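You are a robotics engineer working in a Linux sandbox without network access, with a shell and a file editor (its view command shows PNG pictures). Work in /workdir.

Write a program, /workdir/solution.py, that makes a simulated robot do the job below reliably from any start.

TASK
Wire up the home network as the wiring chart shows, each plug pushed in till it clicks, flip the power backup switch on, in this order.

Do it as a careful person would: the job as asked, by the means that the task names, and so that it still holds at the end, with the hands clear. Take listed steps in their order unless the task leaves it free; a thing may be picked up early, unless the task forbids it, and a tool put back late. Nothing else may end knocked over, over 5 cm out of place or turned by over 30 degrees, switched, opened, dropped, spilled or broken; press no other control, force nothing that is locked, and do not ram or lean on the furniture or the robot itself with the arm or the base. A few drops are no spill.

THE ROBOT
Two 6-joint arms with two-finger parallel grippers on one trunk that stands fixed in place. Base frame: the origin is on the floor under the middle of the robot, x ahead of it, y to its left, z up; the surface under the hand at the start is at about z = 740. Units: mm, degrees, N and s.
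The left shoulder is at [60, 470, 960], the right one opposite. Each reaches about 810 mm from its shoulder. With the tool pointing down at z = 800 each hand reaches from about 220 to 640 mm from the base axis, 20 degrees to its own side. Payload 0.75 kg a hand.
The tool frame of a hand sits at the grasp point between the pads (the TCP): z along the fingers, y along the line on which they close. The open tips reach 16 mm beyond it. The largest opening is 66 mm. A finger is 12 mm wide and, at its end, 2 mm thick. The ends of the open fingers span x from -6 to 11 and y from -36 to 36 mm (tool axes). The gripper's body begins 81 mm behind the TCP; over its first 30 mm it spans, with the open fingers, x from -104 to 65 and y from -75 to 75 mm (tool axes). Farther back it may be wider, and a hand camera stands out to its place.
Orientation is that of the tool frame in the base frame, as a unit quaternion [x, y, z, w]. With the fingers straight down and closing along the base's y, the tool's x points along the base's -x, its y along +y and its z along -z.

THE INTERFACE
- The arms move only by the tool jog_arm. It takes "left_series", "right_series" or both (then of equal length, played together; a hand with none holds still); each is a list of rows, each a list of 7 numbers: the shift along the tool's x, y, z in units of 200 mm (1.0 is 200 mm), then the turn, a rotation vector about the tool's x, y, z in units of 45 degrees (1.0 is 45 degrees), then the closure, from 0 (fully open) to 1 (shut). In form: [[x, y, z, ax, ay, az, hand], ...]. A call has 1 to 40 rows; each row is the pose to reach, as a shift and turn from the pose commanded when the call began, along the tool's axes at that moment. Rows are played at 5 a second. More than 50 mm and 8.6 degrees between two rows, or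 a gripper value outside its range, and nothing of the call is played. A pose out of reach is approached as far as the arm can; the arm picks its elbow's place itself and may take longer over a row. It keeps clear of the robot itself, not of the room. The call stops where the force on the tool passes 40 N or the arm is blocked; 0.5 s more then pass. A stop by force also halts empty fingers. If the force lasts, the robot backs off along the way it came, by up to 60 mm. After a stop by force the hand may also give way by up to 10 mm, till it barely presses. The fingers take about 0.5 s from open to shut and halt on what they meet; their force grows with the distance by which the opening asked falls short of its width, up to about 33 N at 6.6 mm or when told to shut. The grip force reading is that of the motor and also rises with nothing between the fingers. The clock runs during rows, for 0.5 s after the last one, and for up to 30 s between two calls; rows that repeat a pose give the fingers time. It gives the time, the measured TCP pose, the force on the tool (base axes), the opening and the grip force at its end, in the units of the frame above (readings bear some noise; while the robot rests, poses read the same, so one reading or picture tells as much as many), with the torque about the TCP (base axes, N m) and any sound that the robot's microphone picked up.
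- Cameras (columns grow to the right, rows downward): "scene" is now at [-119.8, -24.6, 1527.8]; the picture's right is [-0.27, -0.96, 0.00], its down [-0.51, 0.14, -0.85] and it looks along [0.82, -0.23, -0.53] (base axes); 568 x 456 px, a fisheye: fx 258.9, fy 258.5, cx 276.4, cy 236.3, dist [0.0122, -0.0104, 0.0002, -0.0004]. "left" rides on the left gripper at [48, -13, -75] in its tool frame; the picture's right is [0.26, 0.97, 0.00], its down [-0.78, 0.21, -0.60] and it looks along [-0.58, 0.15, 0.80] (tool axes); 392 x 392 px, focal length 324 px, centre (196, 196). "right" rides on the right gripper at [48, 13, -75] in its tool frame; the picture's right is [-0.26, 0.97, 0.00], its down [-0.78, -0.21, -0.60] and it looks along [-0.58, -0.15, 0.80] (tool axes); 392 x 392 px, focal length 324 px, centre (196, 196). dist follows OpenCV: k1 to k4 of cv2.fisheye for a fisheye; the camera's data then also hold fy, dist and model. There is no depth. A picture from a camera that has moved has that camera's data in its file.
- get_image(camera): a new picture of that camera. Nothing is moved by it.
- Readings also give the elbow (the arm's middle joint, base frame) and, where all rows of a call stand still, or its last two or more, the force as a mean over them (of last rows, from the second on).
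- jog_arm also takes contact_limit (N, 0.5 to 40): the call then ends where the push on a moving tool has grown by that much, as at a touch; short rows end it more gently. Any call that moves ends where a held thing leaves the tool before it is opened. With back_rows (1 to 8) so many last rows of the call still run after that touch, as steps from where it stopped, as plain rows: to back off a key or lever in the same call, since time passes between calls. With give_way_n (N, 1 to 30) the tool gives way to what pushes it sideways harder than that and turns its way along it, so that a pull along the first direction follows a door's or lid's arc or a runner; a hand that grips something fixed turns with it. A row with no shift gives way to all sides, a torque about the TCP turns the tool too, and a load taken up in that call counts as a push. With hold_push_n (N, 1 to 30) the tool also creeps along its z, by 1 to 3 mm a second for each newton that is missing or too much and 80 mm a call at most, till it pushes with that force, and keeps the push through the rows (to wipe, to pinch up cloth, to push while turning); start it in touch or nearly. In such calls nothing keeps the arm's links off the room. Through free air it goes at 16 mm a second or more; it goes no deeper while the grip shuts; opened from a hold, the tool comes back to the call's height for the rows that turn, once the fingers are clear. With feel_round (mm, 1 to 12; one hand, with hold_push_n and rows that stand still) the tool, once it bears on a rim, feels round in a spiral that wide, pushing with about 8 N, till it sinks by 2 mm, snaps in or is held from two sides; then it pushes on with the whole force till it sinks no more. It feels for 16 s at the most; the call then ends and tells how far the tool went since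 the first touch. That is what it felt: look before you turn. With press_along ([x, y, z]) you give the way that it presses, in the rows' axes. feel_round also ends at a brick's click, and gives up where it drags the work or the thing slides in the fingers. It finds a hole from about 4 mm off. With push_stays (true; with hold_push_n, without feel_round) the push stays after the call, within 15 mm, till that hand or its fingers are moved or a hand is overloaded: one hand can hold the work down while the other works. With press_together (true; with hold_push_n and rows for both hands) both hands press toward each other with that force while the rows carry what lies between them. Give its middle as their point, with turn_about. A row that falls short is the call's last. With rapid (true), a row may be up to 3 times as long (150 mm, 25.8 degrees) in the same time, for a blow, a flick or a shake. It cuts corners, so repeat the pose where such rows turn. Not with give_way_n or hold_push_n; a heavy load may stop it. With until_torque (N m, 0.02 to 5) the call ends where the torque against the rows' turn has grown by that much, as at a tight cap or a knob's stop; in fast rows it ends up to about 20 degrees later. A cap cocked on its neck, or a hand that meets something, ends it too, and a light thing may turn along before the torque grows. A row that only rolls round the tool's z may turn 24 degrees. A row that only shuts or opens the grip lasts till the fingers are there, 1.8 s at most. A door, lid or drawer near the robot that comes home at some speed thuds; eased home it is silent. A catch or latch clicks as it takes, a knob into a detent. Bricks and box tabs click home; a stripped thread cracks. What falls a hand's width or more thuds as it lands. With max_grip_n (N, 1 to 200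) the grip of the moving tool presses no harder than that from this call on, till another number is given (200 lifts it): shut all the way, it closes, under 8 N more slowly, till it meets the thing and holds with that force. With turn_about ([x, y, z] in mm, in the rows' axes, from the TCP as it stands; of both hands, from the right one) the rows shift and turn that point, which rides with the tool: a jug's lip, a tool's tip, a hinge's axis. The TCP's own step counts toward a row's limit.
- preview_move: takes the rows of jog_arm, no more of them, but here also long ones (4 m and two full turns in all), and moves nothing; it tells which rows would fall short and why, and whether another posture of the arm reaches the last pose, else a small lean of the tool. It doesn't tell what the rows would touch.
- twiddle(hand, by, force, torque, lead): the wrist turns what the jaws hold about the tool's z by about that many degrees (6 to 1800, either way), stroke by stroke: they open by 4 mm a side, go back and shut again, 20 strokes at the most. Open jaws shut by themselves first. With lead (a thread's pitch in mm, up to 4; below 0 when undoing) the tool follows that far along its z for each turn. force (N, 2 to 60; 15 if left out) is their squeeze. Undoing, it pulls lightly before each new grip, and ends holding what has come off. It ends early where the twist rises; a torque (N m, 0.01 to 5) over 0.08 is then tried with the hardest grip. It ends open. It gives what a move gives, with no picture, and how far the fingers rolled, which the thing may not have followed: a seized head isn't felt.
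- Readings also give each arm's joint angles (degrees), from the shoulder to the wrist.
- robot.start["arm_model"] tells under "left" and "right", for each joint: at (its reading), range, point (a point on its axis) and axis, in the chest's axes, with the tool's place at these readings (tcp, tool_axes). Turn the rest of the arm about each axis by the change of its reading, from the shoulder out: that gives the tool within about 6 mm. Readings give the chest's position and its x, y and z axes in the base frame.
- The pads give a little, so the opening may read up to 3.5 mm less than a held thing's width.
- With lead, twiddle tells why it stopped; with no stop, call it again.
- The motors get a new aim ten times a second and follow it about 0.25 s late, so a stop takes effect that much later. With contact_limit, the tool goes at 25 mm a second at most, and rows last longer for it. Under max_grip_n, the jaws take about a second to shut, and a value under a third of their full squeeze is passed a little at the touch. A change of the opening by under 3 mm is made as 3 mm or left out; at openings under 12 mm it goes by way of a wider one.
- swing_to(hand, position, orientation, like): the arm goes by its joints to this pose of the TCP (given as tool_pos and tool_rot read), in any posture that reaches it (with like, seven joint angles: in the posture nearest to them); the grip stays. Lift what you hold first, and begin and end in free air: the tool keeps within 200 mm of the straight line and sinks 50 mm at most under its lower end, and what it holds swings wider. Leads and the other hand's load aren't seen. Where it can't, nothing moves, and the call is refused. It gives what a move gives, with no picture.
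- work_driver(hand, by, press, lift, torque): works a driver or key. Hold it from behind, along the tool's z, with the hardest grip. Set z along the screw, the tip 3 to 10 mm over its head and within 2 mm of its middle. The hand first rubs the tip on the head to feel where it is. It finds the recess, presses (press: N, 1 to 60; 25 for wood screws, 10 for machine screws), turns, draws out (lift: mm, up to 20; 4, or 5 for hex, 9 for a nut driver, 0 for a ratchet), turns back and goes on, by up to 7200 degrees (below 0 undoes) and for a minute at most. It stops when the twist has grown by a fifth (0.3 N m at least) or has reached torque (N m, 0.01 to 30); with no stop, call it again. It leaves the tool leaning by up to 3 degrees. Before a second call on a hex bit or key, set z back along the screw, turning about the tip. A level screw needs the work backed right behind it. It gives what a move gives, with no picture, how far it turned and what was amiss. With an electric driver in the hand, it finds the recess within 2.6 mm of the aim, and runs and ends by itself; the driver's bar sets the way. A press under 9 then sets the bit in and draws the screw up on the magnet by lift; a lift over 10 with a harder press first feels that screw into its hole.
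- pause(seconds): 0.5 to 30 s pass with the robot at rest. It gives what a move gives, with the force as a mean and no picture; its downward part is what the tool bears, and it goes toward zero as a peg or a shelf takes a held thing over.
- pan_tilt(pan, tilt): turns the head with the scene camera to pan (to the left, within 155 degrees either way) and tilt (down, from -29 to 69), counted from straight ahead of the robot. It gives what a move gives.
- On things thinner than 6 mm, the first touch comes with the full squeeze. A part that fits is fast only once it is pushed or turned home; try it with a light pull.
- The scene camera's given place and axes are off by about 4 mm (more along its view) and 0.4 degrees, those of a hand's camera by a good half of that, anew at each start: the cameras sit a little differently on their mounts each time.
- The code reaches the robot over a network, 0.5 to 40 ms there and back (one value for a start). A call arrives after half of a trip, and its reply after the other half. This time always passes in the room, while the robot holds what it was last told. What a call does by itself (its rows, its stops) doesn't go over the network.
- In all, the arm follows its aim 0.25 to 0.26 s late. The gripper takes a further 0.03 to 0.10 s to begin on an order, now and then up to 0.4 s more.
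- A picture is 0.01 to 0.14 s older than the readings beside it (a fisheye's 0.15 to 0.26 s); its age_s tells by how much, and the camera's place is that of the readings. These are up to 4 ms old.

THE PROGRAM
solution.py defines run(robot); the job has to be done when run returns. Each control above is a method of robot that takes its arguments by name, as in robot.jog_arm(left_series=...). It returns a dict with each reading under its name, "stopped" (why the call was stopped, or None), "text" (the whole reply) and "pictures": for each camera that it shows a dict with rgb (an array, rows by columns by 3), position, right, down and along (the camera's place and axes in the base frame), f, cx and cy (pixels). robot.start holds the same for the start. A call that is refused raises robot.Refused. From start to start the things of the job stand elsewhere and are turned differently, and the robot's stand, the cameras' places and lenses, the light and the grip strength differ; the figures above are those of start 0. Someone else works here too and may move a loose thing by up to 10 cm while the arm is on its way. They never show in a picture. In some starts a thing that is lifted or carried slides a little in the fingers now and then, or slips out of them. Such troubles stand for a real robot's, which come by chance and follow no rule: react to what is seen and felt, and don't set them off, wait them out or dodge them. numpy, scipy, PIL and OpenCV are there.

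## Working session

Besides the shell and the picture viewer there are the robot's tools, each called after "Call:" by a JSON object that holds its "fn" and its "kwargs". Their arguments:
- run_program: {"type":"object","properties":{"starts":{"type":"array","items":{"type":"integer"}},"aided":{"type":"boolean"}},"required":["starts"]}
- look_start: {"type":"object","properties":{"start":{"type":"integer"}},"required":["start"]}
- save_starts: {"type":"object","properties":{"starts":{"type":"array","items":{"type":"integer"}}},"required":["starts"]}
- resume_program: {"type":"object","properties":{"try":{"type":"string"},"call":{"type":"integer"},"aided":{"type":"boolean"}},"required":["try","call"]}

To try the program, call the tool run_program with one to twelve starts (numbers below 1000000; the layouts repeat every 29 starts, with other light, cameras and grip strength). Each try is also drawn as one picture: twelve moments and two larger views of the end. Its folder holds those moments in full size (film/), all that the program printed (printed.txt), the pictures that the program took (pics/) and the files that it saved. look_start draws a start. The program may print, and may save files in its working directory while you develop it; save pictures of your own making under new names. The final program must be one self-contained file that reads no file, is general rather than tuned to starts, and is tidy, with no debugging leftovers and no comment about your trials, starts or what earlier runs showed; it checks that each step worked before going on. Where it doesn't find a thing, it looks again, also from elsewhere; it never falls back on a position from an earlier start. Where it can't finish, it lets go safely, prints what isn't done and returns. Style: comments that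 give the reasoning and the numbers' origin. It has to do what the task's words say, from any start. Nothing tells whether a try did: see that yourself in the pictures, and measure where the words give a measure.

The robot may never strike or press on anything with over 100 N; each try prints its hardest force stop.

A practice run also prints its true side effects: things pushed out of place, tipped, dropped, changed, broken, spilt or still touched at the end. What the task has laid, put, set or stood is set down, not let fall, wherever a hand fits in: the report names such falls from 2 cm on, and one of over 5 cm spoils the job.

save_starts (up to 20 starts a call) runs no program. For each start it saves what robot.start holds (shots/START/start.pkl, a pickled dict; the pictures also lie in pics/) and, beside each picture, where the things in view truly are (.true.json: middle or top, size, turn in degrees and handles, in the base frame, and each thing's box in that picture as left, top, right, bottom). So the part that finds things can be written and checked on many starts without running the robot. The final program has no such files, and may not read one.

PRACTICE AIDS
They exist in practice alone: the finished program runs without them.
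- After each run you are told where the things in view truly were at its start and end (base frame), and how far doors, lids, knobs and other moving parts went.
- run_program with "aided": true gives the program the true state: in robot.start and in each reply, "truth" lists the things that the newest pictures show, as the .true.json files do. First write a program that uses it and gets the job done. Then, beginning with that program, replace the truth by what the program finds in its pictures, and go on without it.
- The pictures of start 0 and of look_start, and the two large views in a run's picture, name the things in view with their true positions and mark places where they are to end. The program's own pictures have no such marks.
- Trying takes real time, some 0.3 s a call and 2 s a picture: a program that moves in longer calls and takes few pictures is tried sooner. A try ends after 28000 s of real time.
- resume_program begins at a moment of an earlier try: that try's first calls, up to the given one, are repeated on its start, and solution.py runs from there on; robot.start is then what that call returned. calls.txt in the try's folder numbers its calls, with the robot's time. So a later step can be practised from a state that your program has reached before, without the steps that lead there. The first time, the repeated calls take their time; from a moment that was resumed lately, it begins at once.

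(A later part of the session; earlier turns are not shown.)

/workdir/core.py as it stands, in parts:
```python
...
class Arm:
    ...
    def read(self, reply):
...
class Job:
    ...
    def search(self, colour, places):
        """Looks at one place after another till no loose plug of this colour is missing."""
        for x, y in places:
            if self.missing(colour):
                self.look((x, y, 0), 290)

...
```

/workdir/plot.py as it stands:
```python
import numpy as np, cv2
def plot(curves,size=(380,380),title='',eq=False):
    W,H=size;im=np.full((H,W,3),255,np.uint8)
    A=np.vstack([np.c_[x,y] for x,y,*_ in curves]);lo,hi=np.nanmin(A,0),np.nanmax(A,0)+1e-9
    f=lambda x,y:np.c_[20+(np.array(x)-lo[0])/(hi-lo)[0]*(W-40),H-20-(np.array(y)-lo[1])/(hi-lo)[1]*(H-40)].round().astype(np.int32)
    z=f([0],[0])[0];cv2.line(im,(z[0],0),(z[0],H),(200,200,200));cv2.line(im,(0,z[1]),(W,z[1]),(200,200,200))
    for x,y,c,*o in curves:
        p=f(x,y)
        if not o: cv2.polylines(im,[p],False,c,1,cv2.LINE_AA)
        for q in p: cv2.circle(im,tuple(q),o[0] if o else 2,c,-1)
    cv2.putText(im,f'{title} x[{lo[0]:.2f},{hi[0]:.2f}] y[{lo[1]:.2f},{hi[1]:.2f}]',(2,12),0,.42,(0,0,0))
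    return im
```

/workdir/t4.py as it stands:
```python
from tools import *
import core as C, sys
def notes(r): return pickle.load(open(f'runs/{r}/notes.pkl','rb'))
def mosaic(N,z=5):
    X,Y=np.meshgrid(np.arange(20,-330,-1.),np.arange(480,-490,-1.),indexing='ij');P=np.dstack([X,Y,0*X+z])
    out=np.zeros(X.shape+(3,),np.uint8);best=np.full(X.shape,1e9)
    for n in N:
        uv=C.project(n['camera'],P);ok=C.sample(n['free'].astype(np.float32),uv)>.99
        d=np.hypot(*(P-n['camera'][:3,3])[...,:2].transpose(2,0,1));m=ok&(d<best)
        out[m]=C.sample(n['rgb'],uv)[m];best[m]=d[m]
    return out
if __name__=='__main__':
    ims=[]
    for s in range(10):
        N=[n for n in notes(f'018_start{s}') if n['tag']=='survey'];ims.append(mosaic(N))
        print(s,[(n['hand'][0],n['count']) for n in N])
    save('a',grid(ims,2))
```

View /workdir/runs/033_start19/film.png

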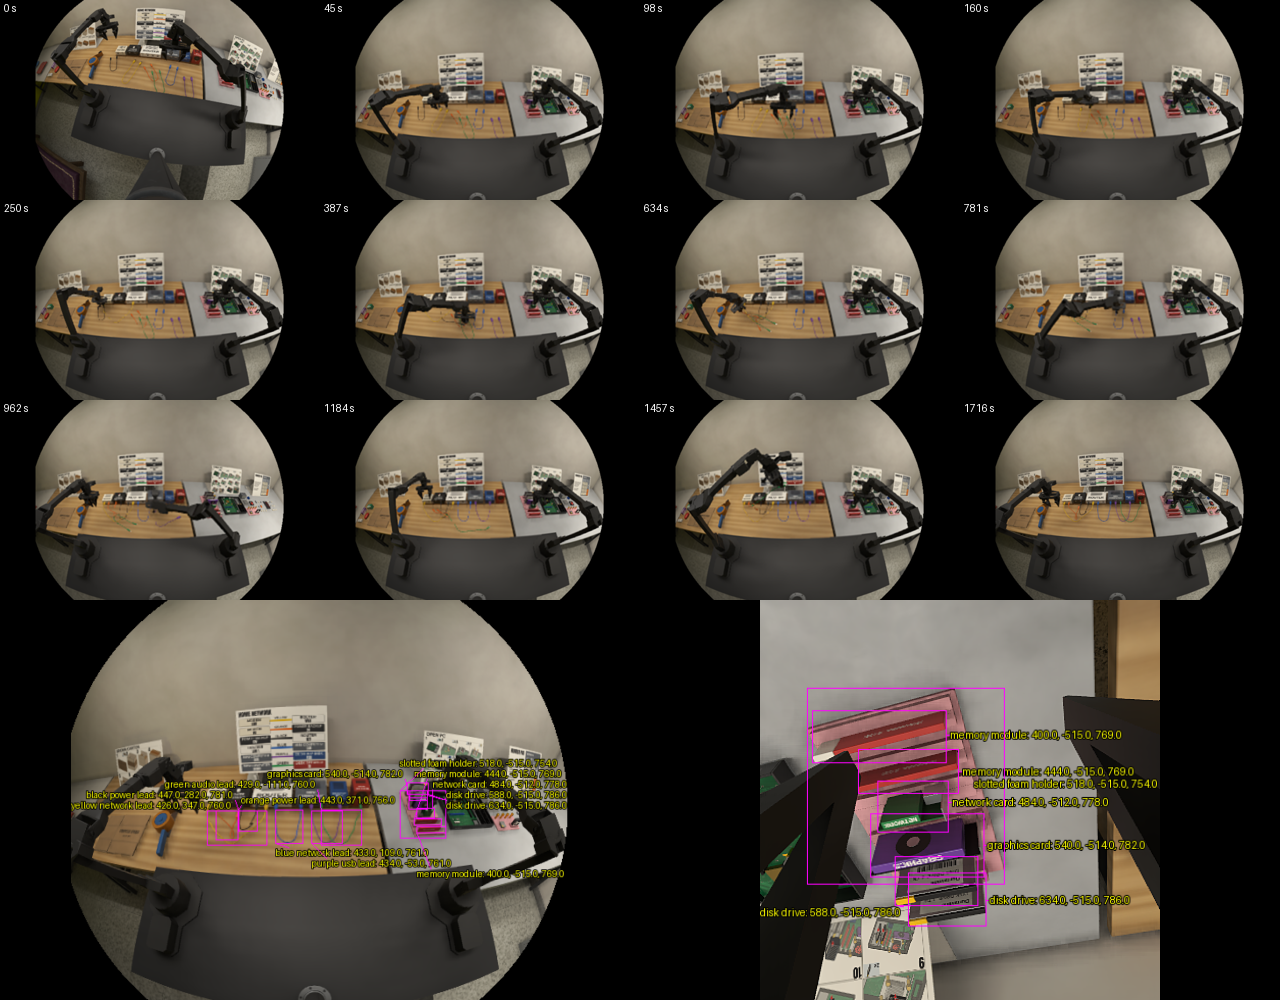

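```bash
cd /workdir && grep -n "" runs/033_start19/trace.txt | sed -n '/\[7[0-9][0-9]\]/p' | cut -c1-220; python t10.py 033_start19 712 752 | cut -c1-200; cat t9.py t30.py t10.py
```

```text
50:[706]   push home [0. 0.] [0.6 0.3] x -0.7 F15 tilt0
51:[714] TAKE green [-266.   31.] yaw -120 cost 2.0 x0.0 left p26 None room [14 14] cov 0 end 1
52:[722]   lies [-120    2    3] err [ 0.4 -0.4  2.5  2. ] (None, 26)
53:[736]   lay [-220. -240.] -95
54:[772] CHECK pop ye-0.3/0.98 or0.0/0.00 or0.0/0.00 or0.0/0.00 or0.0/0.00 or0.0/0.00 or0.0/0.00 or0.0/0.00 or0.0/0.00 bl0.4/0.91 bl-0.7/0.85 ye0.6/0.96 bl0.7/0.97 bl1.1/0.96 pu0.3/0.97 pu0.2/0.98 8
55:[772] SWEEP orange 0
56:[777]   found [('ora', -68, 205), ('ora', -78, 156), ('gre', -129, 55), ('gre', -242, -273)]
57:[780] TAKE orange [-69. 206.] yaw 40 cost 0.0 x0.9 left p22 256 room [14 14] cov 0 end 1
58:[787]   lies [40  1  1] err [-0.2 -0.1  0.8  1. ] (('modem', '9V'), 27)
712 3 cmd [ 1.9 -3.2 -1.8] pos [284.7 227.5 846.4] q [ 60.2  14.7 118.6 -26.   58.7 -51.5] F [-4.  5.  2.]   
713 3 cmd [0. 0. 0.] pos [285.6 226.2 846. ] q [ 60.2  14.7 118.6 -26.   58.3 -51.5] F [-1.  2.  2.]   
714 get_image
715 3 cmd [ 1.4 -1.7 17.2] pos [284.9 227.7 852.3] q [ 60.2  13.9 118.4 -25.7  59.7 -52.2] F [-0.  1. -5.]   
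716 18 cmd [ 13.8 -44.8 -30.1] pos [339.2 223.8 846.8] q [  43.7   15.7  112.8   -5.4   52.  -145.9] F [-4.  3.  1.]   
717 3 cmd [ 0.5  1.1 -8.7] pos [342.4 222.1 841.7] q [  43.6   16.4  112.9   -5.8   50.3 -145.8] F [ 1. -1.  4.]   
718 get_image
719 3 cmd [0. 0. 0.] pos [341.3 223.  839.9] q [  43.6   16.5  113.3   -5.8   50.1 -145.4] F [-3.  1.  1.]   
720 18 cmd [-18.7 -52.5  20.5] pos [280.5 218.2 825.6] q [  35.5   13.7  125.6   32.7   45.3 -118. ] F [ 5. -5. -3.]   
721 5 cmd [ -8.7   4.9 -55.9] pos [277.  219.5 779.9] q [  35.5   21.2  126.8   38.3   38.9 -125. ] F [1. 0. 2.]   
722 get_image
723 3 cmd [ 3.2 -2.6 -8.1] pos [278.  218.4 771.1] q [  36.7   22.3  126.7   37.2   36.4 -123.6] F [-3.  2.  3.]   
724 3 cmd [ 0.2  0.6 -2.8] pos [278.  219.8 767.2] q [  36.7   23.   126.5   36.7   36.2 -123.6] F [-5.  3.  2.]   
725 3 cmd [0. 0. 0.] pos [277.9 219.9 767. ] q [  36.8   23.1  126.5   36.3   36.2 -123.2] F [-2.  4.  3.]   
726 3 cmd [ 0.2 -1.1 -2.2] pos [278.3 217.6 765.7] q [  36.8   23.4  126.5   37.7   35.7 -124.3] F [-2.  1.  3.]   
727 3 cmd [-0.2  0.5 -3.8] pos [279.  217.2 762.8] q [  36.8   23.9  126.5   38.4   35.1 -125.3] F [ 1. -1.  3.]   
728 3 cmd [-0.6  0.7 -3.9] pos [277.6 218.1 758.1] q [  36.7   24.7  126.5   38.7   34.9 -125.8] F [-0. -0.  4.]   
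729 3 cmd [ 0.1  0.2 -2.2] pos [277.5 218.8 756. ] q [  36.7   25.1  126.5   39.1   34.6 -126.3] F [-2.  0.  2.]   
730 3 cmd [0. 0. 0.] pos [278.1 218.9 755.6] q [  36.7   25.2  126.5   38.9   34.4 -125.8] F [ 0. -0.  6.]   
731 6 cmd [ 4.7 -2.6 56.1] pos [278.9 220.1 799.1] q [  36.7   17.4  126.3   32.2   40.6 -117.6] F [ 1.  0. -6.]   
732 15 cmd [ 31.2   6.  197.2] pos [337.8 221.6 990.4] q [ 42.9  -1.7 106.   -2.3  66.7 -22.2] F [ 1.  0. -4.]   
733 15 cmd [-31.1  44.2 173.3] pos [ 385.6  213.3 1173.8] q [ 49.8   1.2  71.6 -24.5  90.   42.3] F [-4.  6. -8.]   
734 18 cmd [-164.9   23.9   -0. ] pos [ 314.7   74.7 1164.4] q [ 57.6   9.5  60.7  -1.   86.2 -15.6] F [ 3.  8. -7.]   
735 pause
736 22 cmd [ 153.9 -334.5 -225.1] pos [ 416.  -170.3  817.5] q [62.3 67.4 34.1 -9.1 34.7  0.1] F [-4. 38.  0.]   
737 11 cmd [ -1.8 135.2  57.2] pos [290.6 -75.7 821.9] q [ 62.5  43.   74.4  20.8  41.5 -55.5] F [  4. -10.  -4.]  pop, pop 
738 14 cmd [ -2.6   1.9 -86.5] pos [291.6 -77.5 757.5] q [ 62.4  50.2  74.5  25.3  34.4 -61.1] F [-2.  5.  3.]   
739 3 cmd [0. 0. 0.] pos [291.7 -77.6 757.4] q [ 62.4  50.3  74.5  25.3  34.4 -61.1] F [-3.  4.  2.]   
740 7 cmd [-7.9 -2.6 67.9] pos [286.5 -76.7 803.5] q [ 62.9  44.6  75.4  22.   38.7 -57.1] F [ 5. -9. -4.]   
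741 4 cmd [ 2.3 -1.9 41.2] pos [285.3 -74.8 839.5] q [ 63.1  40.8  74.9  19.6  43.  -53.7] F [-0.  0. -4.]   
742 26 cmd [-391.3  -48.4  349.9] pos [325.1 426.5 990.9] q [ 12.1 -15.9 120.3  -3.8  75.    7.4] F [ 1. -1. -5.]   
743 20 cmd [-84.4 376.5 -57.7] pos [264.8 -44.3 922.5] q [58.4 33.1 69.7 14.2 88.1 55.5] F [-5. -8. -2.]   
744 3 cmd [0. 0. 0.] pos [264.1 -43.5 922.8] q [58.4 33.1 69.6 14.4 88.1 55.5] F [-3. -5. -0.]   
745 get_image
746 20 cmd [  41.7 -378.6   82.7] pos [ 329.2 -418.7  990.9] q [ 11.1 -15.7 120.   -0.5  73.6   9.6] F [6. 2. 0.]   
747 14 cmd [ -92.4 -236.1  -49.9] pos [256.1 192.4 928.3] q [ 49.5  10.8 103.7   9.   80.1  40.9] F [-4.  6. -1.]   
748 3 cmd [0. 0. 0.] pos [255.5 191.3 928.7] q [ 49.6  10.9 103.4   9.2  80.3  41.2] F [-1.  3.  0.]   
749 get_image
750 19 cmd [258.7 250.1 -62.2] pos [515.5 433.1 875.7] q [ 6.1 40.1 67.  -3.4 93.1  1.3] F [-11.   1.  -1.]   
751 get_image
from t6 import *
def draw(n,scale=1.3,truth=True):
    im=cv2.resize(n['rgb'],None,fx=scale,fy=scale,interpolation=cv2.INTER_CUBIC)
    im=(255*(im/255.)**.6).astype(np.uint8)
    def hull(colour,T,c):
        for part in C.solids(colour):
            p=(C.project(n['camera'],C.apply(T,part))+.5)*scale-.5
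            if np.abs(p).max()<3000: cv2.polylines(im,[np.round(cv2.convexHull(p.astype(np.float32))[:,0]*4).astype(np.int32)],True,c,1,cv2.LINE_AA,2)
    if n['held']:
        hull(n['held'][0],n['tool']@n['held'][1],(0,255,0))
        if truth:
            for t in n['truth'] or []:
                if t['name'].startswith(n['held'][0]) and t['name'].endswith('plug'): hull(n['held'][0],tpose(t,n['origin']),(255,0,0))
    cv2.putText(im,f"{n['call']} {n['tag']} {n['hand']}",(3,14),0,.5,(255,255,0),1)
    return im
if __name__=='__main__':
    N=notes(sys.argv[1]);calls=[int(a) for a in sys.argv[2:]]
    save('a',grid([draw(min(N,key=lambda n:abs(n['call']-c))) for c in calls],3))
from t4 import *
# mosaics of the table at given calls: run call...
ims=[]
for a in sys.argv[1:]:
    run,calls=a.split(':');N=notes(run)
    for upto in map(int,calls.split(',')):
        X,Y=np.meshgrid(np.arange(20,-350,-1.),np.arange(480,-490,-1.),indexing='ij');P=np.dstack([X,Y,0*X+np.interp(X,[-140,-38],[3,25])])
        m=np.zeros(X.shape+(3,),np.uint8)
        for n in [n for n in N if n['tag']=='look' and n['call']<=upto]:
            uv=C.project(n['camera'],P);ok=C.sample(n['free'].astype(np.float32),uv)>.99
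            ok&=np.hypot(*(P-n['camera'][:3,3])[...,:2].transpose(2,0,1))<n['camera'][2,3]*.9
            m=(m*.97).astype(np.uint8);m[ok]=C.sample(n['rgb'],uv)[ok]
        m=(255*(m/255.)**.7).astype(np.uint8)
        for y in C.SOCKET_Y.values(): cv2.circle(m,(int(480-y),10),4,(255,255,255),-1)
        for x in (-100,-200,-300): cv2.line(m,(0,20-x),(12,20-x),(255,255,255),1)
        cv2.putText(m,f'{run[4:]} {upto}',(3,360),0,.7,(255,255,0),2)
        ims.append(cv2.resize(m,None,fx=.8,fy=.8,interpolation=cv2.INTER_AREA))
save('a',grid(ims,2))
import pickle,sys,numpy as np
from scipy.spatial.transform import Rotation as R
np.set_printoptions(precision=1,suppress=True,linewidth=170)
L=pickle.load(open(f'runs/{sys.argv[1]}/log.pkl','rb'))
for i in range(int(sys.argv[2]),int(sys.argv[3])):
    n,k,r=L[i]
    if n!='jog_arm': print(i,n);continue
    h='left' if 'left_series' in k else 'right';rows=np.array(k[h+'_series'])
    Rm=R.from_quat(r[h+'_tool_rot']).as_matrix()
    print(i,len(rows),'cmd',Rm@rows[-1,:3]*200,'pos',np.array(r[h+'_tool_pos']),'q',np.array(r[h+'_joint angles'])[[0,1,3,4,5,6]],'F',np.array(r[h+'_force']).round(),(r['stopped'] or '')[:90],r.get('heard') or '',str(r.get(h+' hand out of reach, approached as far as the arm can',''))[:110])
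```

```bash
cd /workdir && python t10.py 033_start3 718 752 | cut -c1-200; python t10.py 033_start3 412 432 | cut -c1-200
```

```text
718 3 cmd [0. 0. 0.] pos [ 527.9 -259.1  796.2] q [ 27.7  33.3  98.  -19.   28.4  41.5] F [-4. -2.  1.]   
719 7 cmd [-8.5  1.1 57.5] pos [ 521.1 -258.2  843.4] q [ 28.3  27.1  98.2 -16.6  34.5  39.1] F [ 7.  2. -3.]   
720 3 cmd [ 2.3  1.2 11. ] pos [ 519.1 -258.9  850.9] q [ 28.3  26.   98.2 -15.9  35.7  38.6] F [ 1.  1. -5.]   
721 17 cmd [-291.3  108.9  140.5] pos [295.5  -7.9 866.3] q [60.4 52.8 44.3  6.9 98.9 25.2] F [ -6. -12.  -0.]   
722 3 cmd [0. 0. 0.] pos [294.2  -7.  866.2] q [60.6 52.8 44.2  6.9 98.9 25.4] F [-5. -8.  0.]   
723 get_image
724 3 cmd [0. 0. 0.] pos [294.3  -6.8 865.7] q [60.6 53.2 43.7  6.9 99.3 25.4] F [0. 2. 2.]   
725 13 cmd [14.4 33.2  7.6] pos [313.8  11.4 829.9] q [62.8 33.7 88.8 -2.6 35.4  5.9] F [ 5.  8. -3.]   
726 4 cmd [ -6.2  -0.6 -59.4] pos [312.2  14.4 792.3] q [62.8 38.1 89.2 -1.5 30.5  4.7] F [-2. -4.  2.]   
727 3 cmd [  3.5   2.8 -19. ] pos [313.9  16.9 770.9] q [62.8 41.  88.9 -2.  27.5  5. ] F [-2. -6.  3.]   
728 3 cmd [-0.1 -2.1 -2.5] pos [315.   16.2 769. ] q [62.8 41.2 88.8 -2.7 27.4  6.1] F [-2. -4.  2.]   
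729 3 cmd [0. 0. 0.] pos [315.7  16.6 769.2] q [62.8 41.2 88.8 -3.  27.2  6.3] F [-2. -2.  2.]   
730 3 cmd [-1.9 -1.8 -4.3] pos [314.9  16.4 767.4] q [62.8 41.4 88.8 -2.8 27.1  6.3] F [0. 0. 3.]   
731 3 cmd [-0.5 -0.8 -4.7] pos [313.6  16.1 762.8] q [62.8 42.  88.9 -2.1 26.7  5.2] F [0. 1. 3.]   
732 3 cmd [ 0.1 -0.6 -2.3] pos [313.7  16.1 761.7] q [62.8 42.1 88.9 -2.1 26.4  5.2] F [ 0.  0. 10.]   
733 3 cmd [ 0.1 -0.6 -3.3] pos [313.7  16.1 761.6] q [62.8 42.1 88.9 -2.1 26.5  5.2] F [-4. -8. 10.]   
734 3 cmd [0. 0. 0.] pos [311.1  17.4 761.7] q [63.  42.1 88.9 -1.9 26.5  5.2] F [-6. -7. 12.]   
735 4 cmd [ 6.4  1.7 34.2] pos [315.2  10.6 767.6] q [62.6 41.1 88.9 -3.  28.7  6.2] F [ 4.  5. -5.]   
736 12 cmd [-90.7  57.5  37.8] pos [227.2  70.4 775.4] q [64.7 49.6 71.3 30.4 52.1 -7. ] F [ -3. -10.   2.]   
737 12 cmd [ 55.5 -91.5 -18.4] pos [220.9 -37.6 768.9] q [ 54.8  40.   97.6  48.2  52.1 -66.8] F [ 5.  6. -4.]   
738 12 cmd [ 60.  -96.5 -17.1] pos [ 223.8 -149.7  773.8] q [  45.4   30.   116.5   44.1   51.2 -110.8] F [ 4.  5. -5.]   
739 12 cmd [  36.8 -107.3  -16.8] pos [ 221.2 -262.1  770.8] q [  31.7   26.7  127.2   34.    55.7 -140. ] F [ 4.  2. -3.]  pop 
740 6 cmd [ -1.5  -3.  -23.8] pos [ 220.5 -265.6  754.3] q [  31.4   30.1  126.6   34.    54.3 -141.1] F [-5. -2.  7.]   
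741 3 cmd [0. 0. 0.] pos [ 218.6 -269.   755. ] q [  31.2   30.   126.7   33.2   55.  -140.8] F [-1. -7.  9.]   
742 7 cmd [-8.3  0.3 58.6] pos [ 214.4 -264.9  803.7] q [  32.2   20.3  128.4   31.7   60.7 -135.8] F [ 5.  1. -4.]   
743 4 cmd [ 2.2  1.9 41. ] pos [ 212.6 -265.8  845.3] q [  32.2   13.   128.1   29.7   67.4 -131.2] F [-1. -0. -5.]   
744 20 cmd [71.  21.  37.1] pos [ 228.7 -194.4  891.7] q [ 57.5  -3.8 129.8   2.5  42.3 -14. ] F [-2. -4. -0.]   
745 18 cmd [83.3  5.7  5.4] pos [ 243.9 -126.1  937.6] q [53.8 15.6 95.1 16.1 79.4 50.2] F [-4. -5. -2.]   
746 3 cmd [0. 0. 0.] pos [ 244.  -126.3  937.4] q [53.8 15.7 95.  16.2 79.6 50.3] F [-3. -4. -0.]   
747 get_image
748 5 cmd [-28.3 -55.4   8.7] pos [ 217.1 -179.   939.2] q [ 52.3   5.2 109.3  16.1  75.8  47.7] F [ 4.  6. -0.]   
749 get_image
750 16 cmd [289.4 -29.7 -30.6] pos [ 495.4 -206.8  873.2] q [29.2 41.5 63.   5.2 82.9 28.7] F [-10.  -4.  -0.]   
751 get_image
412 3 cmd [ -5.1   2.8 -21.9] pos [313.8 129.  845.7] q [ 54.   23.6 100.   -1.6  56.3  46.2] F [2. 1. 3.]   
413 get_image
414 3 cmd [0. 0. 0.] pos [313.2 128.5 844.3] q [ 54.   23.6 100.2  -1.4  55.9  46.1] F [ 1. -1.  2.]   
415 18 cmd [ 30.3 -54.9   7.2] pos [372.7 134.  830.3] q [ 42.   22.6 108.7  22.2  32.3 -50. ] F [-1.  1.  3.]   
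416 4 cmd [ -4.5   3.6 -43.6] pos [370.3 138.1 788.1] q [ 41.8  27.7 110.5  27.5  26.4 -56.1] F [ 1. -1.  3.]   
417 get_image
418 3 cmd [ 2.5 -4.2 -9.2] pos [370.2 138.1 775.4] q [ 41.9  29.7 109.9  27.2  25.9 -55.9] F [-3.  5.  2.]   
419 3 cmd [ 0.3 -2.4 -0.8] pos [370.6 135.1 774. ] q [ 42.2  30.2 109.2  27.   25.9 -55.4] F [-4.  4.  4.]   
420 3 cmd [0. 0. 0.] pos [370.5 135.3 773.9] q [ 42.2  30.2 109.2  26.8  25.9 -55.2] F [ 0. -1.  1.]   
421 3 cmd [ 0.   0.4 -2.8] pos [373.  132.7 773.9] q [ 42.2  30.4 109.2  28.2  24.9 -56.6] F [-0.  1.  3.]   
422 3 cmd [-1.3  1.4 -6.2] pos [372.7 133.  768.3] q [ 42.3  31.2 109.3  28.5  24.1 -57.1] F [ 1. -0.  3.]   
423 3 cmd [-1.2  1.3 -4.1] pos [371.2 134.4 764.1] q [ 42.3  31.6 109.5  28.7  23.9 -57.4] F [0. 1. 2.]   
424 3 cmd [-0.4  0.6 -3.3] pos [370.9 134.4 761.4] q [ 42.3  32.  109.5  29.2  23.6 -57.9] F [ 1. -0.  4.]   
425 3 cmd [0. 0. 0.] pos [375.8 134.5 766.3] q [ 41.7  31.6 109.4  30.4  23.4 -59.3] F [2. 1. 3.] stopped in row 1 (left hand): the force on the tool passed its limit at 40 N (the readings  
426 3 cmd [0. 0. 0.] pos [375.3 133.7 766.1] q [ 41.8  31.5 109.4  30.4  23.3 -59.5] F [0. 1. 2.]   
427 7 cmd [-7.5 -1.1 56.7] pos [364.8 134.5 808.7] q [ 42.8  24.8 110.2  23.5  29.3 -51.3] F [ 4. -3. -4.]   
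428 4 cmd [ 2.3 -1.8 41.1] pos [363.4 136.1 847.9] q [ 42.9  19.6 109.1  19.1  35.3 -46.1] F [ 0.  0. -5.]   
429 21 cmd [ 64.5 -31.3  44.2] pos [337.7 105.8 938.1] q [47.1 31.5 69.5 12.8 92.7 49.1] F [-7.  8. -2.]   
430 3 cmd [0. 0. 0.] pos [338.  105.6 938.3] q [47.1 31.5 69.4 12.9 92.7 49.5] F [-6.  7. -2.]   
431 get_image
```

```bash
cd /workdir && python t30.py 033_start19:30,310,714,780 033_start3:60,724,752,790
```

```text
(no output)
```

View /workdir/v/a.png

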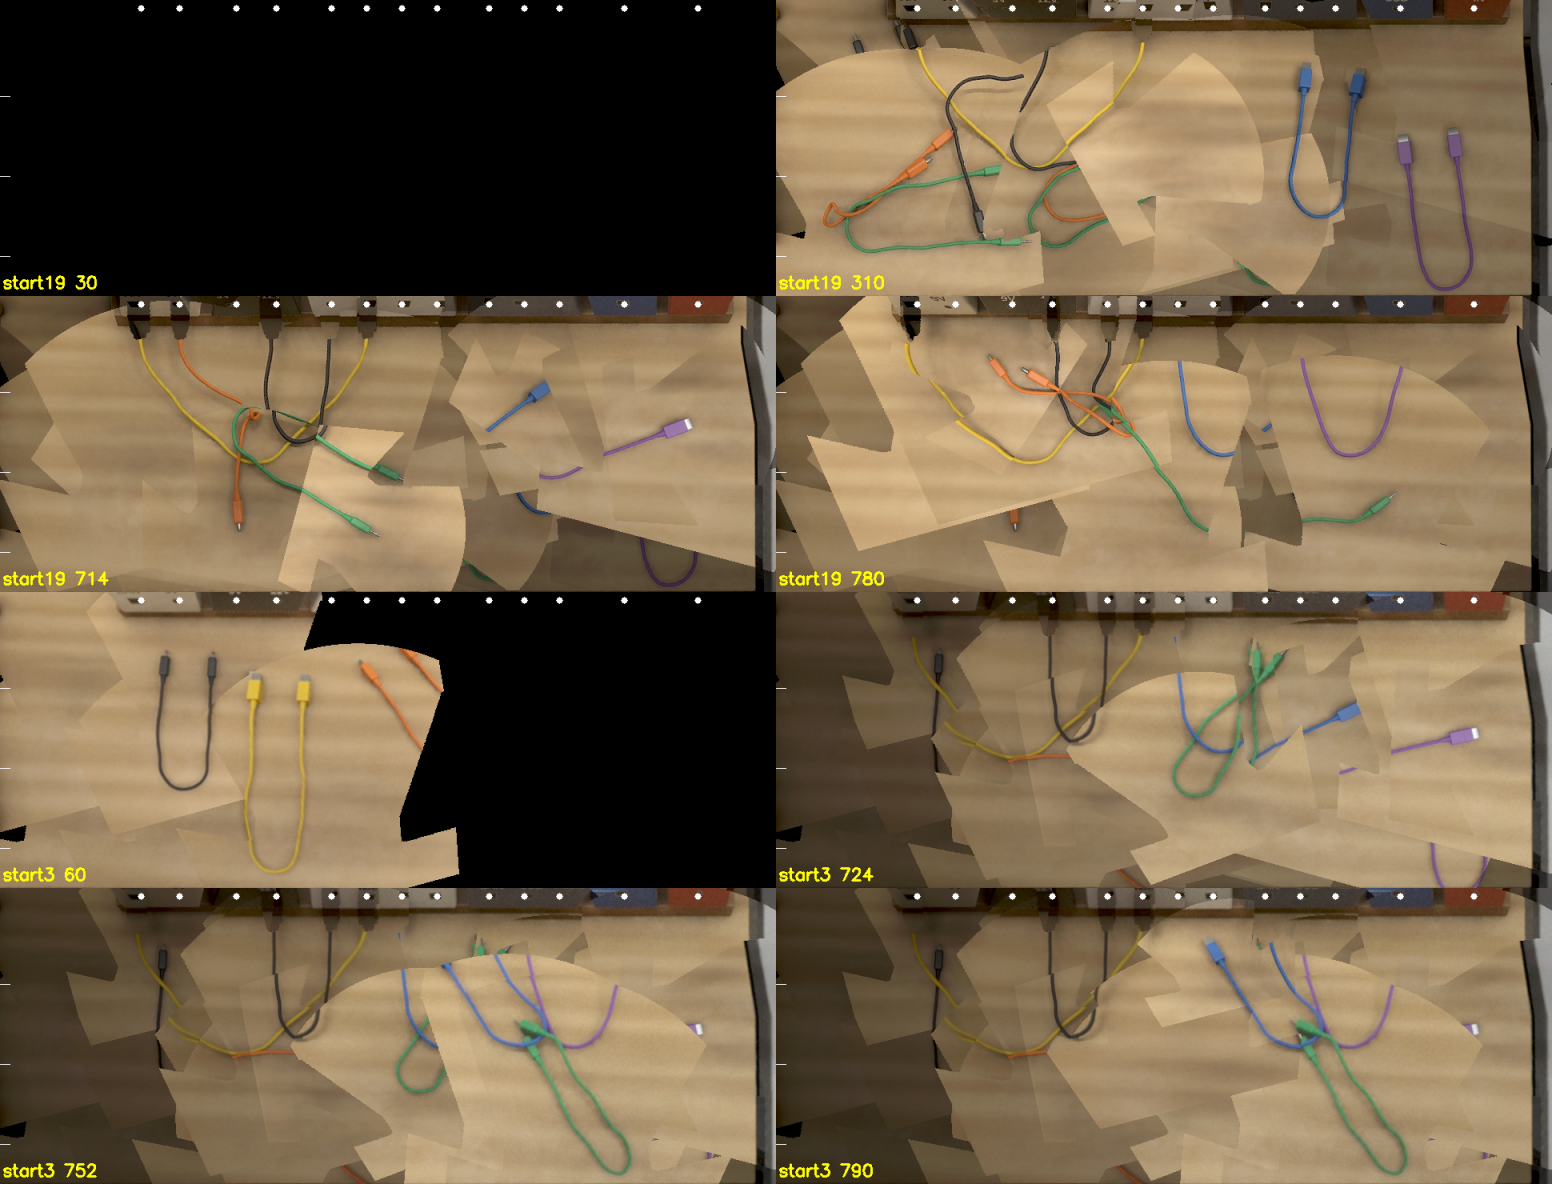

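```bash
cd /workdir && python tr.py 033_start19 -a | cut -c1-200 | head -24; python - <<'E'
from t6 import *
N=notes('033_start19')
print([(n['call'],n['tag']) for n in N if 195<n['call']<250 or 825<n['call']<850])
E
python t9.py 033_start19 238 241 244 832 835 838
```

```text
033_start19 [1060] H 13 m 1 b 1
   [48] SWEEP 0 n=12
   [78] yellow [-77 74] yaw -14 x0.0 left p22 22 room [14 14] cov 0 end 1 [-14 0 0] H
   [135] yellow [-59 134] yaw 3 x0.0 left p23 304 room [14 14] cov 0 end 2 [4 0 1] H
   [190] black [-40 379] yaw 20 x0.8 left p22 135 room [14 14] cov 0 end 1 [20 0 3] lay LIFT (-205, -155, 0, -20) (-130, 174, 60, 0) [-200 -55] H
   [270] DRAG orange from call 244 left off [(-196, -99, -1), (-243, -144, -1), (-252, 119, -106)] -> [(-135, 13, -59), (-206, -5, -61)]
   [302] DRAG orange from call 271 left off [(-250, 131, -138), (-254, 138, -138), (-257, 411, 199)] -> [(-156, 273, -51), (-191, 306, -57)]
   [309] SWEEP black 0 n=9
   [316] black [-257 226] yaw -163 x0.0 left p22 66 room [0 0] cov 2 end 2 [-162 4 5] H
   [369] orange [-156 272] yaw -51 x0.8 left p22 256 room [14 14] cov 0 end 1 [-52 -5 2] lay LIFT (-243, 41, 70, 0) (-130, 295, 60, 0) [-200 66] H
   [428] orange [-250 183] yaw -176 x0.0 left p22 185 room [14 14] cov 0 end 2 [-176 2 11] H
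   [479] blue [-72 -183] yaw -7 x0.0 left p22 -22 room [14 14] cov 0 end 1 [-7 0 0] H
   [536] blue [-96 -197] yaw -53 x0.0 left p34 -131 room [14 14] cov 0 end 2 [-53 0 0] H
   [591] purple [-170 -307] yaw 8 x0.0 right p42 -175 room [14 14] cov 0 end 1 [8 1 0] m H
   [664] purple [-146 -362] yaw -69 x0.0 right p22 -300 room [14 14] cov 0 end 2 [-70 2 -2] H
   [714] green [-266 31] yaw -120 x0.0 left p26 None room [14 14] cov 0 end 1 [-120 2 3] lay [-220 -240] -95
   [772] CHECK pop ye-0.3/0.98 or0.0/0.00 or0.0/0.00 or0.0/0.00 or0.0/0.00 or0.0/0.00 or0.0/0.00 or0.0/0.00 or0.0/0.00 bl0.4/0.91 bl-0.7/0.85 ye0.6/0.96 bl0.7/0.97 bl1.1/0.96 pu0.3/0.97 pu0.2/0.98 8
   [772] SWEEP orange 0 n=4
   [780] orange [-69 206] yaw 40 x0.9 left p22 256 room [14 14] cov 0 end 1 [40 1 1] lay LIFT (-243, 41, 70, 0) (-130, 295, 60, 0) [-200 66] H
   [836] DRAG swings orange from call 837 [] None -> []
   [836] SWEEP orange -40 n=5
   [849] DRAG swings orange from call 850 [] None -> []
   [849] SWEEP orange 40 n=4
   [855] SWEEP orange 0 n=4
[(198, 'take'), (215, 'check_grip'), (243, 'look'), (245, 'look'), (833, 'look'), (836, 'look'), (838, 'look'), (841, 'look'), (845, 'look'), (849, 'look')]
```

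View /workdir/v/a.png

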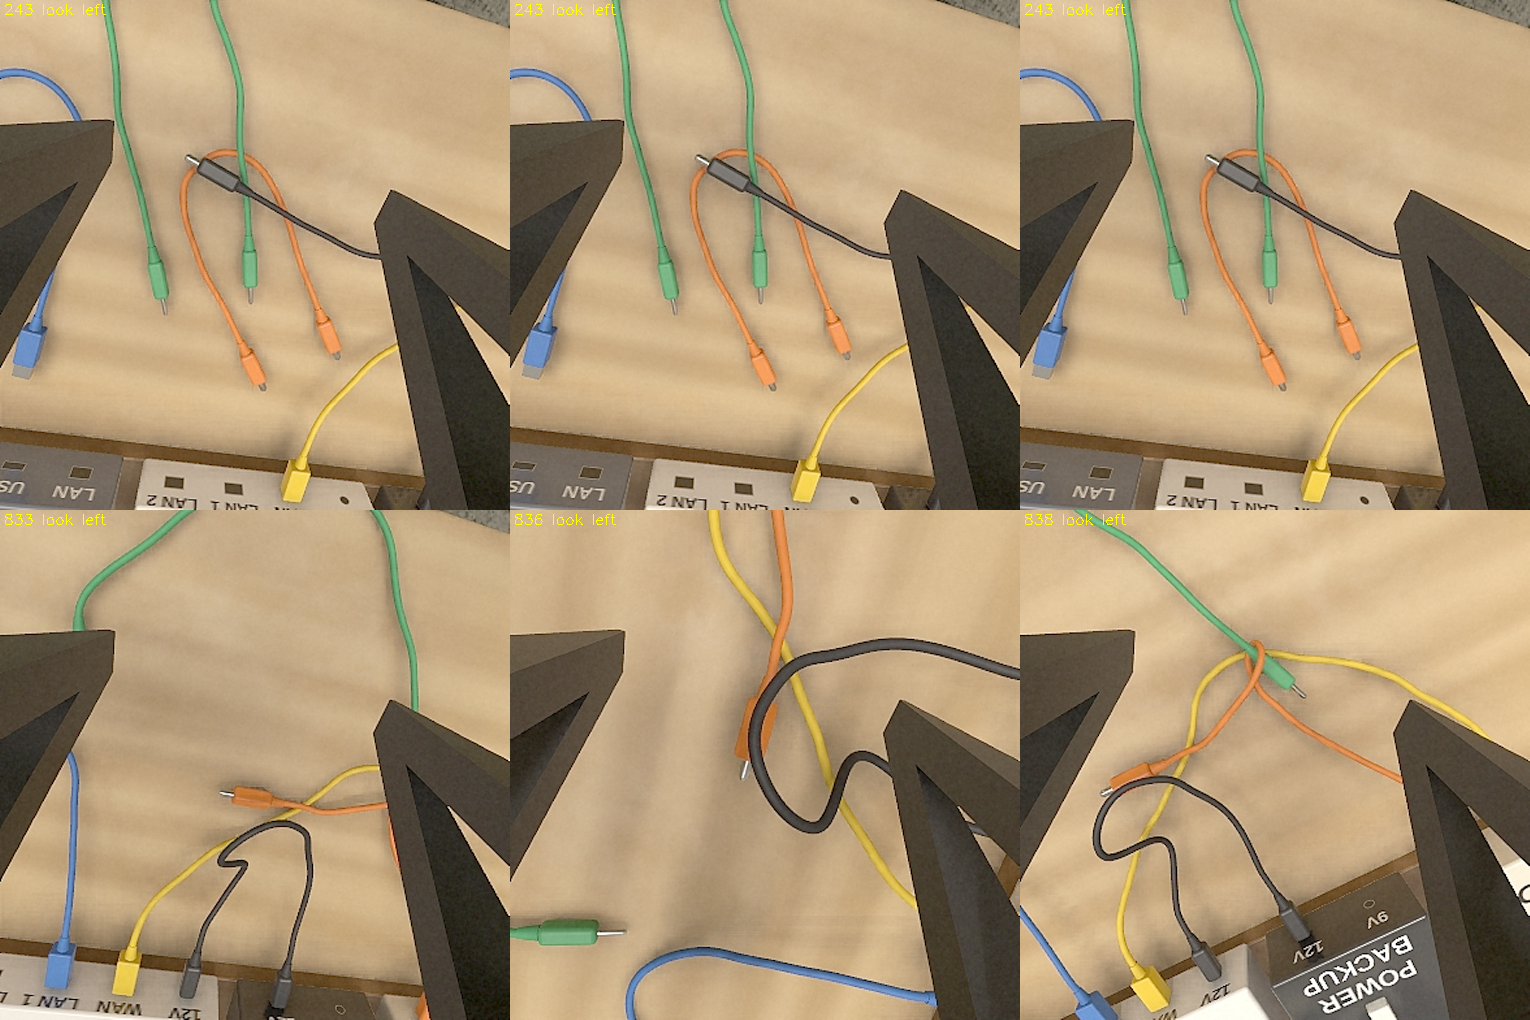

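```bash
cd /workdir && cat t31.py; cat t6.py | head -30; python - <<'E'
import glob,re
for d in sorted(glob.glob('runs/02[3-9]*')+glob.glob('runs/03*')):
    try: L=open(d+'/trace.txt').read().splitlines()
    except OSError: continue
    for i,l in enumerate(L):
        m=re.search(r'TAKE (\w+).*cost (\S+)',l)
        if m and float(m[2])>=3.5:
            nxt=[]
            for k in L[i+1:]:
                if 'TAKE' in k or 'DRAG' in k or 'SWEEP' in k or 'CHECK' in k: break
                nxt.append(re.sub(r'\s+',' ',k.split(']',1)[1])[:34])
            print(d[5:],re.sub(r'\s+',' ',l)[:110],'|',[n for n in nxt if 'SET' in n or 'lay' in n or 'home' in n])
E
```

```text
from t4 import *
run,col,a,b=sys.argv[1],sys.argv[2],int(sys.argv[3]),int(sys.argv[4]);ims=[]
F=C.fit_lying
for n in notes(run):
    if not(a<=n['call']<=b) or n['tag']!='look': continue
    v=C.View(n['rgb'],n['camera'],n['free']);log=[]
    T=[t for t in n['truth'] or [] if t['name'].startswith(col) and t['name'].endswith('plug')]
    def f(*a,**k):
        r=F(*a,**k);log.append((r[0][:2,3].round().tolist(),round(C.heading(r[0])),round(r[1],2),v.shows(r[0])));return r
    C.fit_lying=f;r=v.loose_plugs(col)
    signs=(2*C.ramp(v.share[col],.35,.6)-1)*v.usable(col);pl=v.at(signs,C.plan_at(5));m=cv2.blur(pl,(7,7))
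    print(n['call'],len(r),'max',m.max().round(2),C.PLAN[np.unravel_index(m.argmax(),m.shape)],log,[((t['centre']-n['origin']).round().tolist(),t['tilt']) for t in T])
    if m.max()>.4:
        p=C.project(n['camera'],(*C.PLAN[np.unravel_index(m.argmax(),m.shape)],5)).astype(int).clip(40,352)
        cut=lambda im:cv2.resize(im[p[1]-40:p[1]+40,p[0]-40:p[0]+40],None,fx=3,fy=3,interpolation=cv2.INTER_NEAREST)
        ims.append(np.vstack([cut(n['rgb']),cut(np.dstack([np.uint8(255*v.share[col])]*3))]))
save('a',grid(ims[:6],6))
from t4 import *
from plot import plot
COL=dict(yellow=(200,170,0),orange=(255,90,0),black=(0,0,0),blue=(0,80,255),purple=(150,0,200),green=(0,160,0),table=(200,200,200))
NOSE=dict(yellow=13,blue=13,orange=10,black=10,purple=9,green=14)
def tpose(t,origin):
    c=t['name'].split()[0]
    return C.pose(t['centre']-origin,C.turn(z=t['yaw']+90)@C.turn(y=90-t['tilt']))@C.pose((-(NOSE[c]-10)/2,0,0))
def tablemask(n):
    r=C.PIXEL_RAYS@n['camera'][:3,:3].T;e=n['camera'][:3,3]
    P=e+r*(-e[2]/np.minimum(r[...,2:],-1e-3))
    return n['free']&(P[...,0]<-6)&(P[...,0]>-320)&(P[...,1]>-450)&(P[...,1]<480)
if __name__=='__main__':
  S={c:[] for c in COL};rng=np.random.default_rng(0);T=[]
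  for s in range(10):
    for n in notes(f'018_start{s}'):
        m=tablemask(n);im=n['rgb'].astype(np.float32);tab=np.median(im[m],0);T.append(tab)
        f=lambda p:np.log((p+8)/(tab+8))
        S['table'].append(f(im[m][rng.integers(m.sum(),size=150)]))
        for t in n['truth']:
            if t['name'].endswith('plug'):
                P=C.apply(tpose(t,n['origin']),rng.uniform(-1,1,(25,3))*[10,3,3]);u=C.project(n['camera'],P).round().astype(int)
                u=u[(u>=0).all(1)&(u<392).all(1)];u=u[n['free'][u[:,1],u[:,0]]]
                S[t['name'].split()[0]].append(f(im[u[:,1],u[:,0]]))
  S={c:np.vstack(v) for c,v in S.items()};pickle.dump(S,open('col.pkl','wb'))
  T=np.array(T);print(np.percentile(T[:,1],[0,50,100]),np.percentile(T[:,0]/T[:,1],[0,50,100]),np.percentile(T[:,2]/T[:,1],[0,50,100]))
  for c,v in S.items(): print(c,np.percentile(np.c_[v[:,0]-v[:,1],v[:,2]-v[:,1],v.mean(1)],[2,50,98],axis=0).T.round(2).tolist())
  a=plot([(v[:,0]-v[:,1],v[:,2]-v[:,1],COL[c],1) for c,v in list(S.items())[::-1]],(800,700),'R-G,B-G')
  b=plot([(v[:,2]-v[:,0],v.mean(1),COL[c],1) for c,v in list(S.items())[::-1]],(800,700),'B-R,L')
  save('a',np.hstack([a,b]))
025_start3 [376] TAKE orange [-141. 66.] yaw -59 cost 9.9 x0.0 left p22 None room [3 0] cov 3 end 2 | [' lay [-190. 48.] -77']
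026_start11 [347] TAKE orange [-132. 73.] yaw -65 cost 4.1 x0.0 left p22 None room [0 2] cov 3 end 2 | [' lay [-200. 56.] -88']
026_start9 [402] TAKE orange [-133. 74.] yaw -68 cost 4.1 x0.0 left p22 None room [0 2] cov 4 end 2 | [' lay [-220. 64.] -97']
026_start9 [447] TAKE black [-145. 229.] yaw 62 cost 3.7 x0.0 left p22 None room [ 1 14] cov 8 end 2 | [' lay [-210. 248.] 85']
027_start11 [366] TAKE orange [-128. 129.] yaw -125 cost 9.7 x0.0 left p22 None room [3 2] cov 4 end 2 | [' lay [-210. 240.] -170']
027_start18 [469] TAKE orange [-222. 223.] yaw -81 cost 3.8 x0.0 left p22 None room [14 0] cov 4 end 2 | [' lay [-130. 312.] -33']
027_start18 [502] TAKE orange [-124. 247.] yaw -30 cost 9.8 x0.0 left p22 None room [3 0] cov 9 end 2 | []
027_start18 [529] TAKE orange [-121. 241.] yaw -32 cost 9.8 x0.0 left p22 None room [3 0] cov 9 end 2 | [' SETBACK the fingers closed to 5.4']
027_start18 [556] TAKE orange [-119. 235.] yaw -32 cost 8.4 x0.0 left p22 185 room [4 1] cov 7 end 2 | [' SETBACK the fingers closed to 8.5']
027_start18 [612] TAKE orange [-162. 101.] yaw 74 cost 9.8 x0.0 left p22 None room [1 0] cov 7 end 2 | [' SETBACK the plug is no longer whe']
027_start18 [628] TAKE orange [-152. 88.] yaw 81 cost 9.8 x0.0 left p22 None room [3 0] cov 8 end 2 | [' SETBACK the plug is no longer whe']
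027_start18 [644] TAKE orange [-144. 77.] yaw 81 cost 4.2 x0.0 left p22 None room [3 0] cov 5 end 2 | [' SETBACK the plug is no longer whe']
033_start14 [314] TAKE orange [-49. 39.] yaw -33 cost 4.2 x0.0 left p42 185 room [10 7] cov 0 end 1 | [' lay LIFT (-243, 325, -70, 0) (-13', ' push home [0. 0.] [0.2 0.8] x -0.']
```

```bash
cd /workdir && python t31.py 033_start19 orange 825 850; grep -h -B0 "DRAG" runs/02[5-9]*/trace.txt runs/03[03]*/trace.txt | awk '{print $3,$7,$8}' | sed 's/\[.*//' | sort | uniq -c
```

```text
833 1 max 1.0 [-148   80] [([-145.0, 84.0], -90, np.float64(0.94), np.True_), ([-143.0, 100.0], 77, np.float64(0.75), np.True_), ([-145.0, 89.0], 97, np.float64(0.81), np.True_), ([-145.0, 86.0], -90, np.float64(0.88), np.True_), ([-144.0, 145.0], -66, np.float64(0.42), np.True_)] [([-14.0, 256.0, 40.0], 91), ([-147.0, 83.0, 10.0], 98)]
836 0 max 0.89 [-150   70] [] [([-147.0, 83.0, 10.0], 98)]
838 2 max 1.0 [-146   93] [([-147.0, 82.0], -93, np.float64(0.75), np.True_), ([-145.0, 102.0], 78, np.float64(0.74), np.True_), ([-174.0, 190.0], 128, np.float64(0.71), np.True_), ([-147.0, 69.0], -88, np.float64(0.45), np.True_), ([-147.0, 90.0], 88, np.float64(0.72), np.True_), ([-147.0, 89.0], -96, np.float64(0.71), np.True_)] [([-147.0, 83.0, 10.0], 98)]
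841 0 max 0.0 [-342 -455] [] []
845 0 max 0.96 [-150   70] [] [([-147.0, 83.0, 10.0], 98)]
849 0 max 0.96 [-176  186] [([-177.0, 190.0], 124, np.float64(0.68), np.True_)] [([-147.0, 83.0, 10.0], 98)]
     96   
      1 SETBACK to 0.0
      2 SETBACK was stopped
      1 TUG 1001 
      1 TUG 1007 
      1 TUG 1011 
      1 TUG 242 
      1 TUG 251 
      1 TUG 616 
      1 TUG 752 
      1 TUG 776 
     22 black left 
      1 blue left off
     12 green left 
      4 green left off
     22 green right 
      2 green right off
     20 orange left 
      4 orange left off
      2 orange right 
      5 purple right off
      1 swings 376 
      1 swings 394 
      1 swings 398 
      1 swings 402 
      1 swings 410 
      1 swings 417 
      1 swings 760 
      1 swings 782 
      1 swings 799 
      1 swings 836 
      2 swings 837 
      1 swings 850 
      1 swings 860 
      1 swings 862 
      1 swings 863 
      1 swings 867 
      1 swings 868 
```

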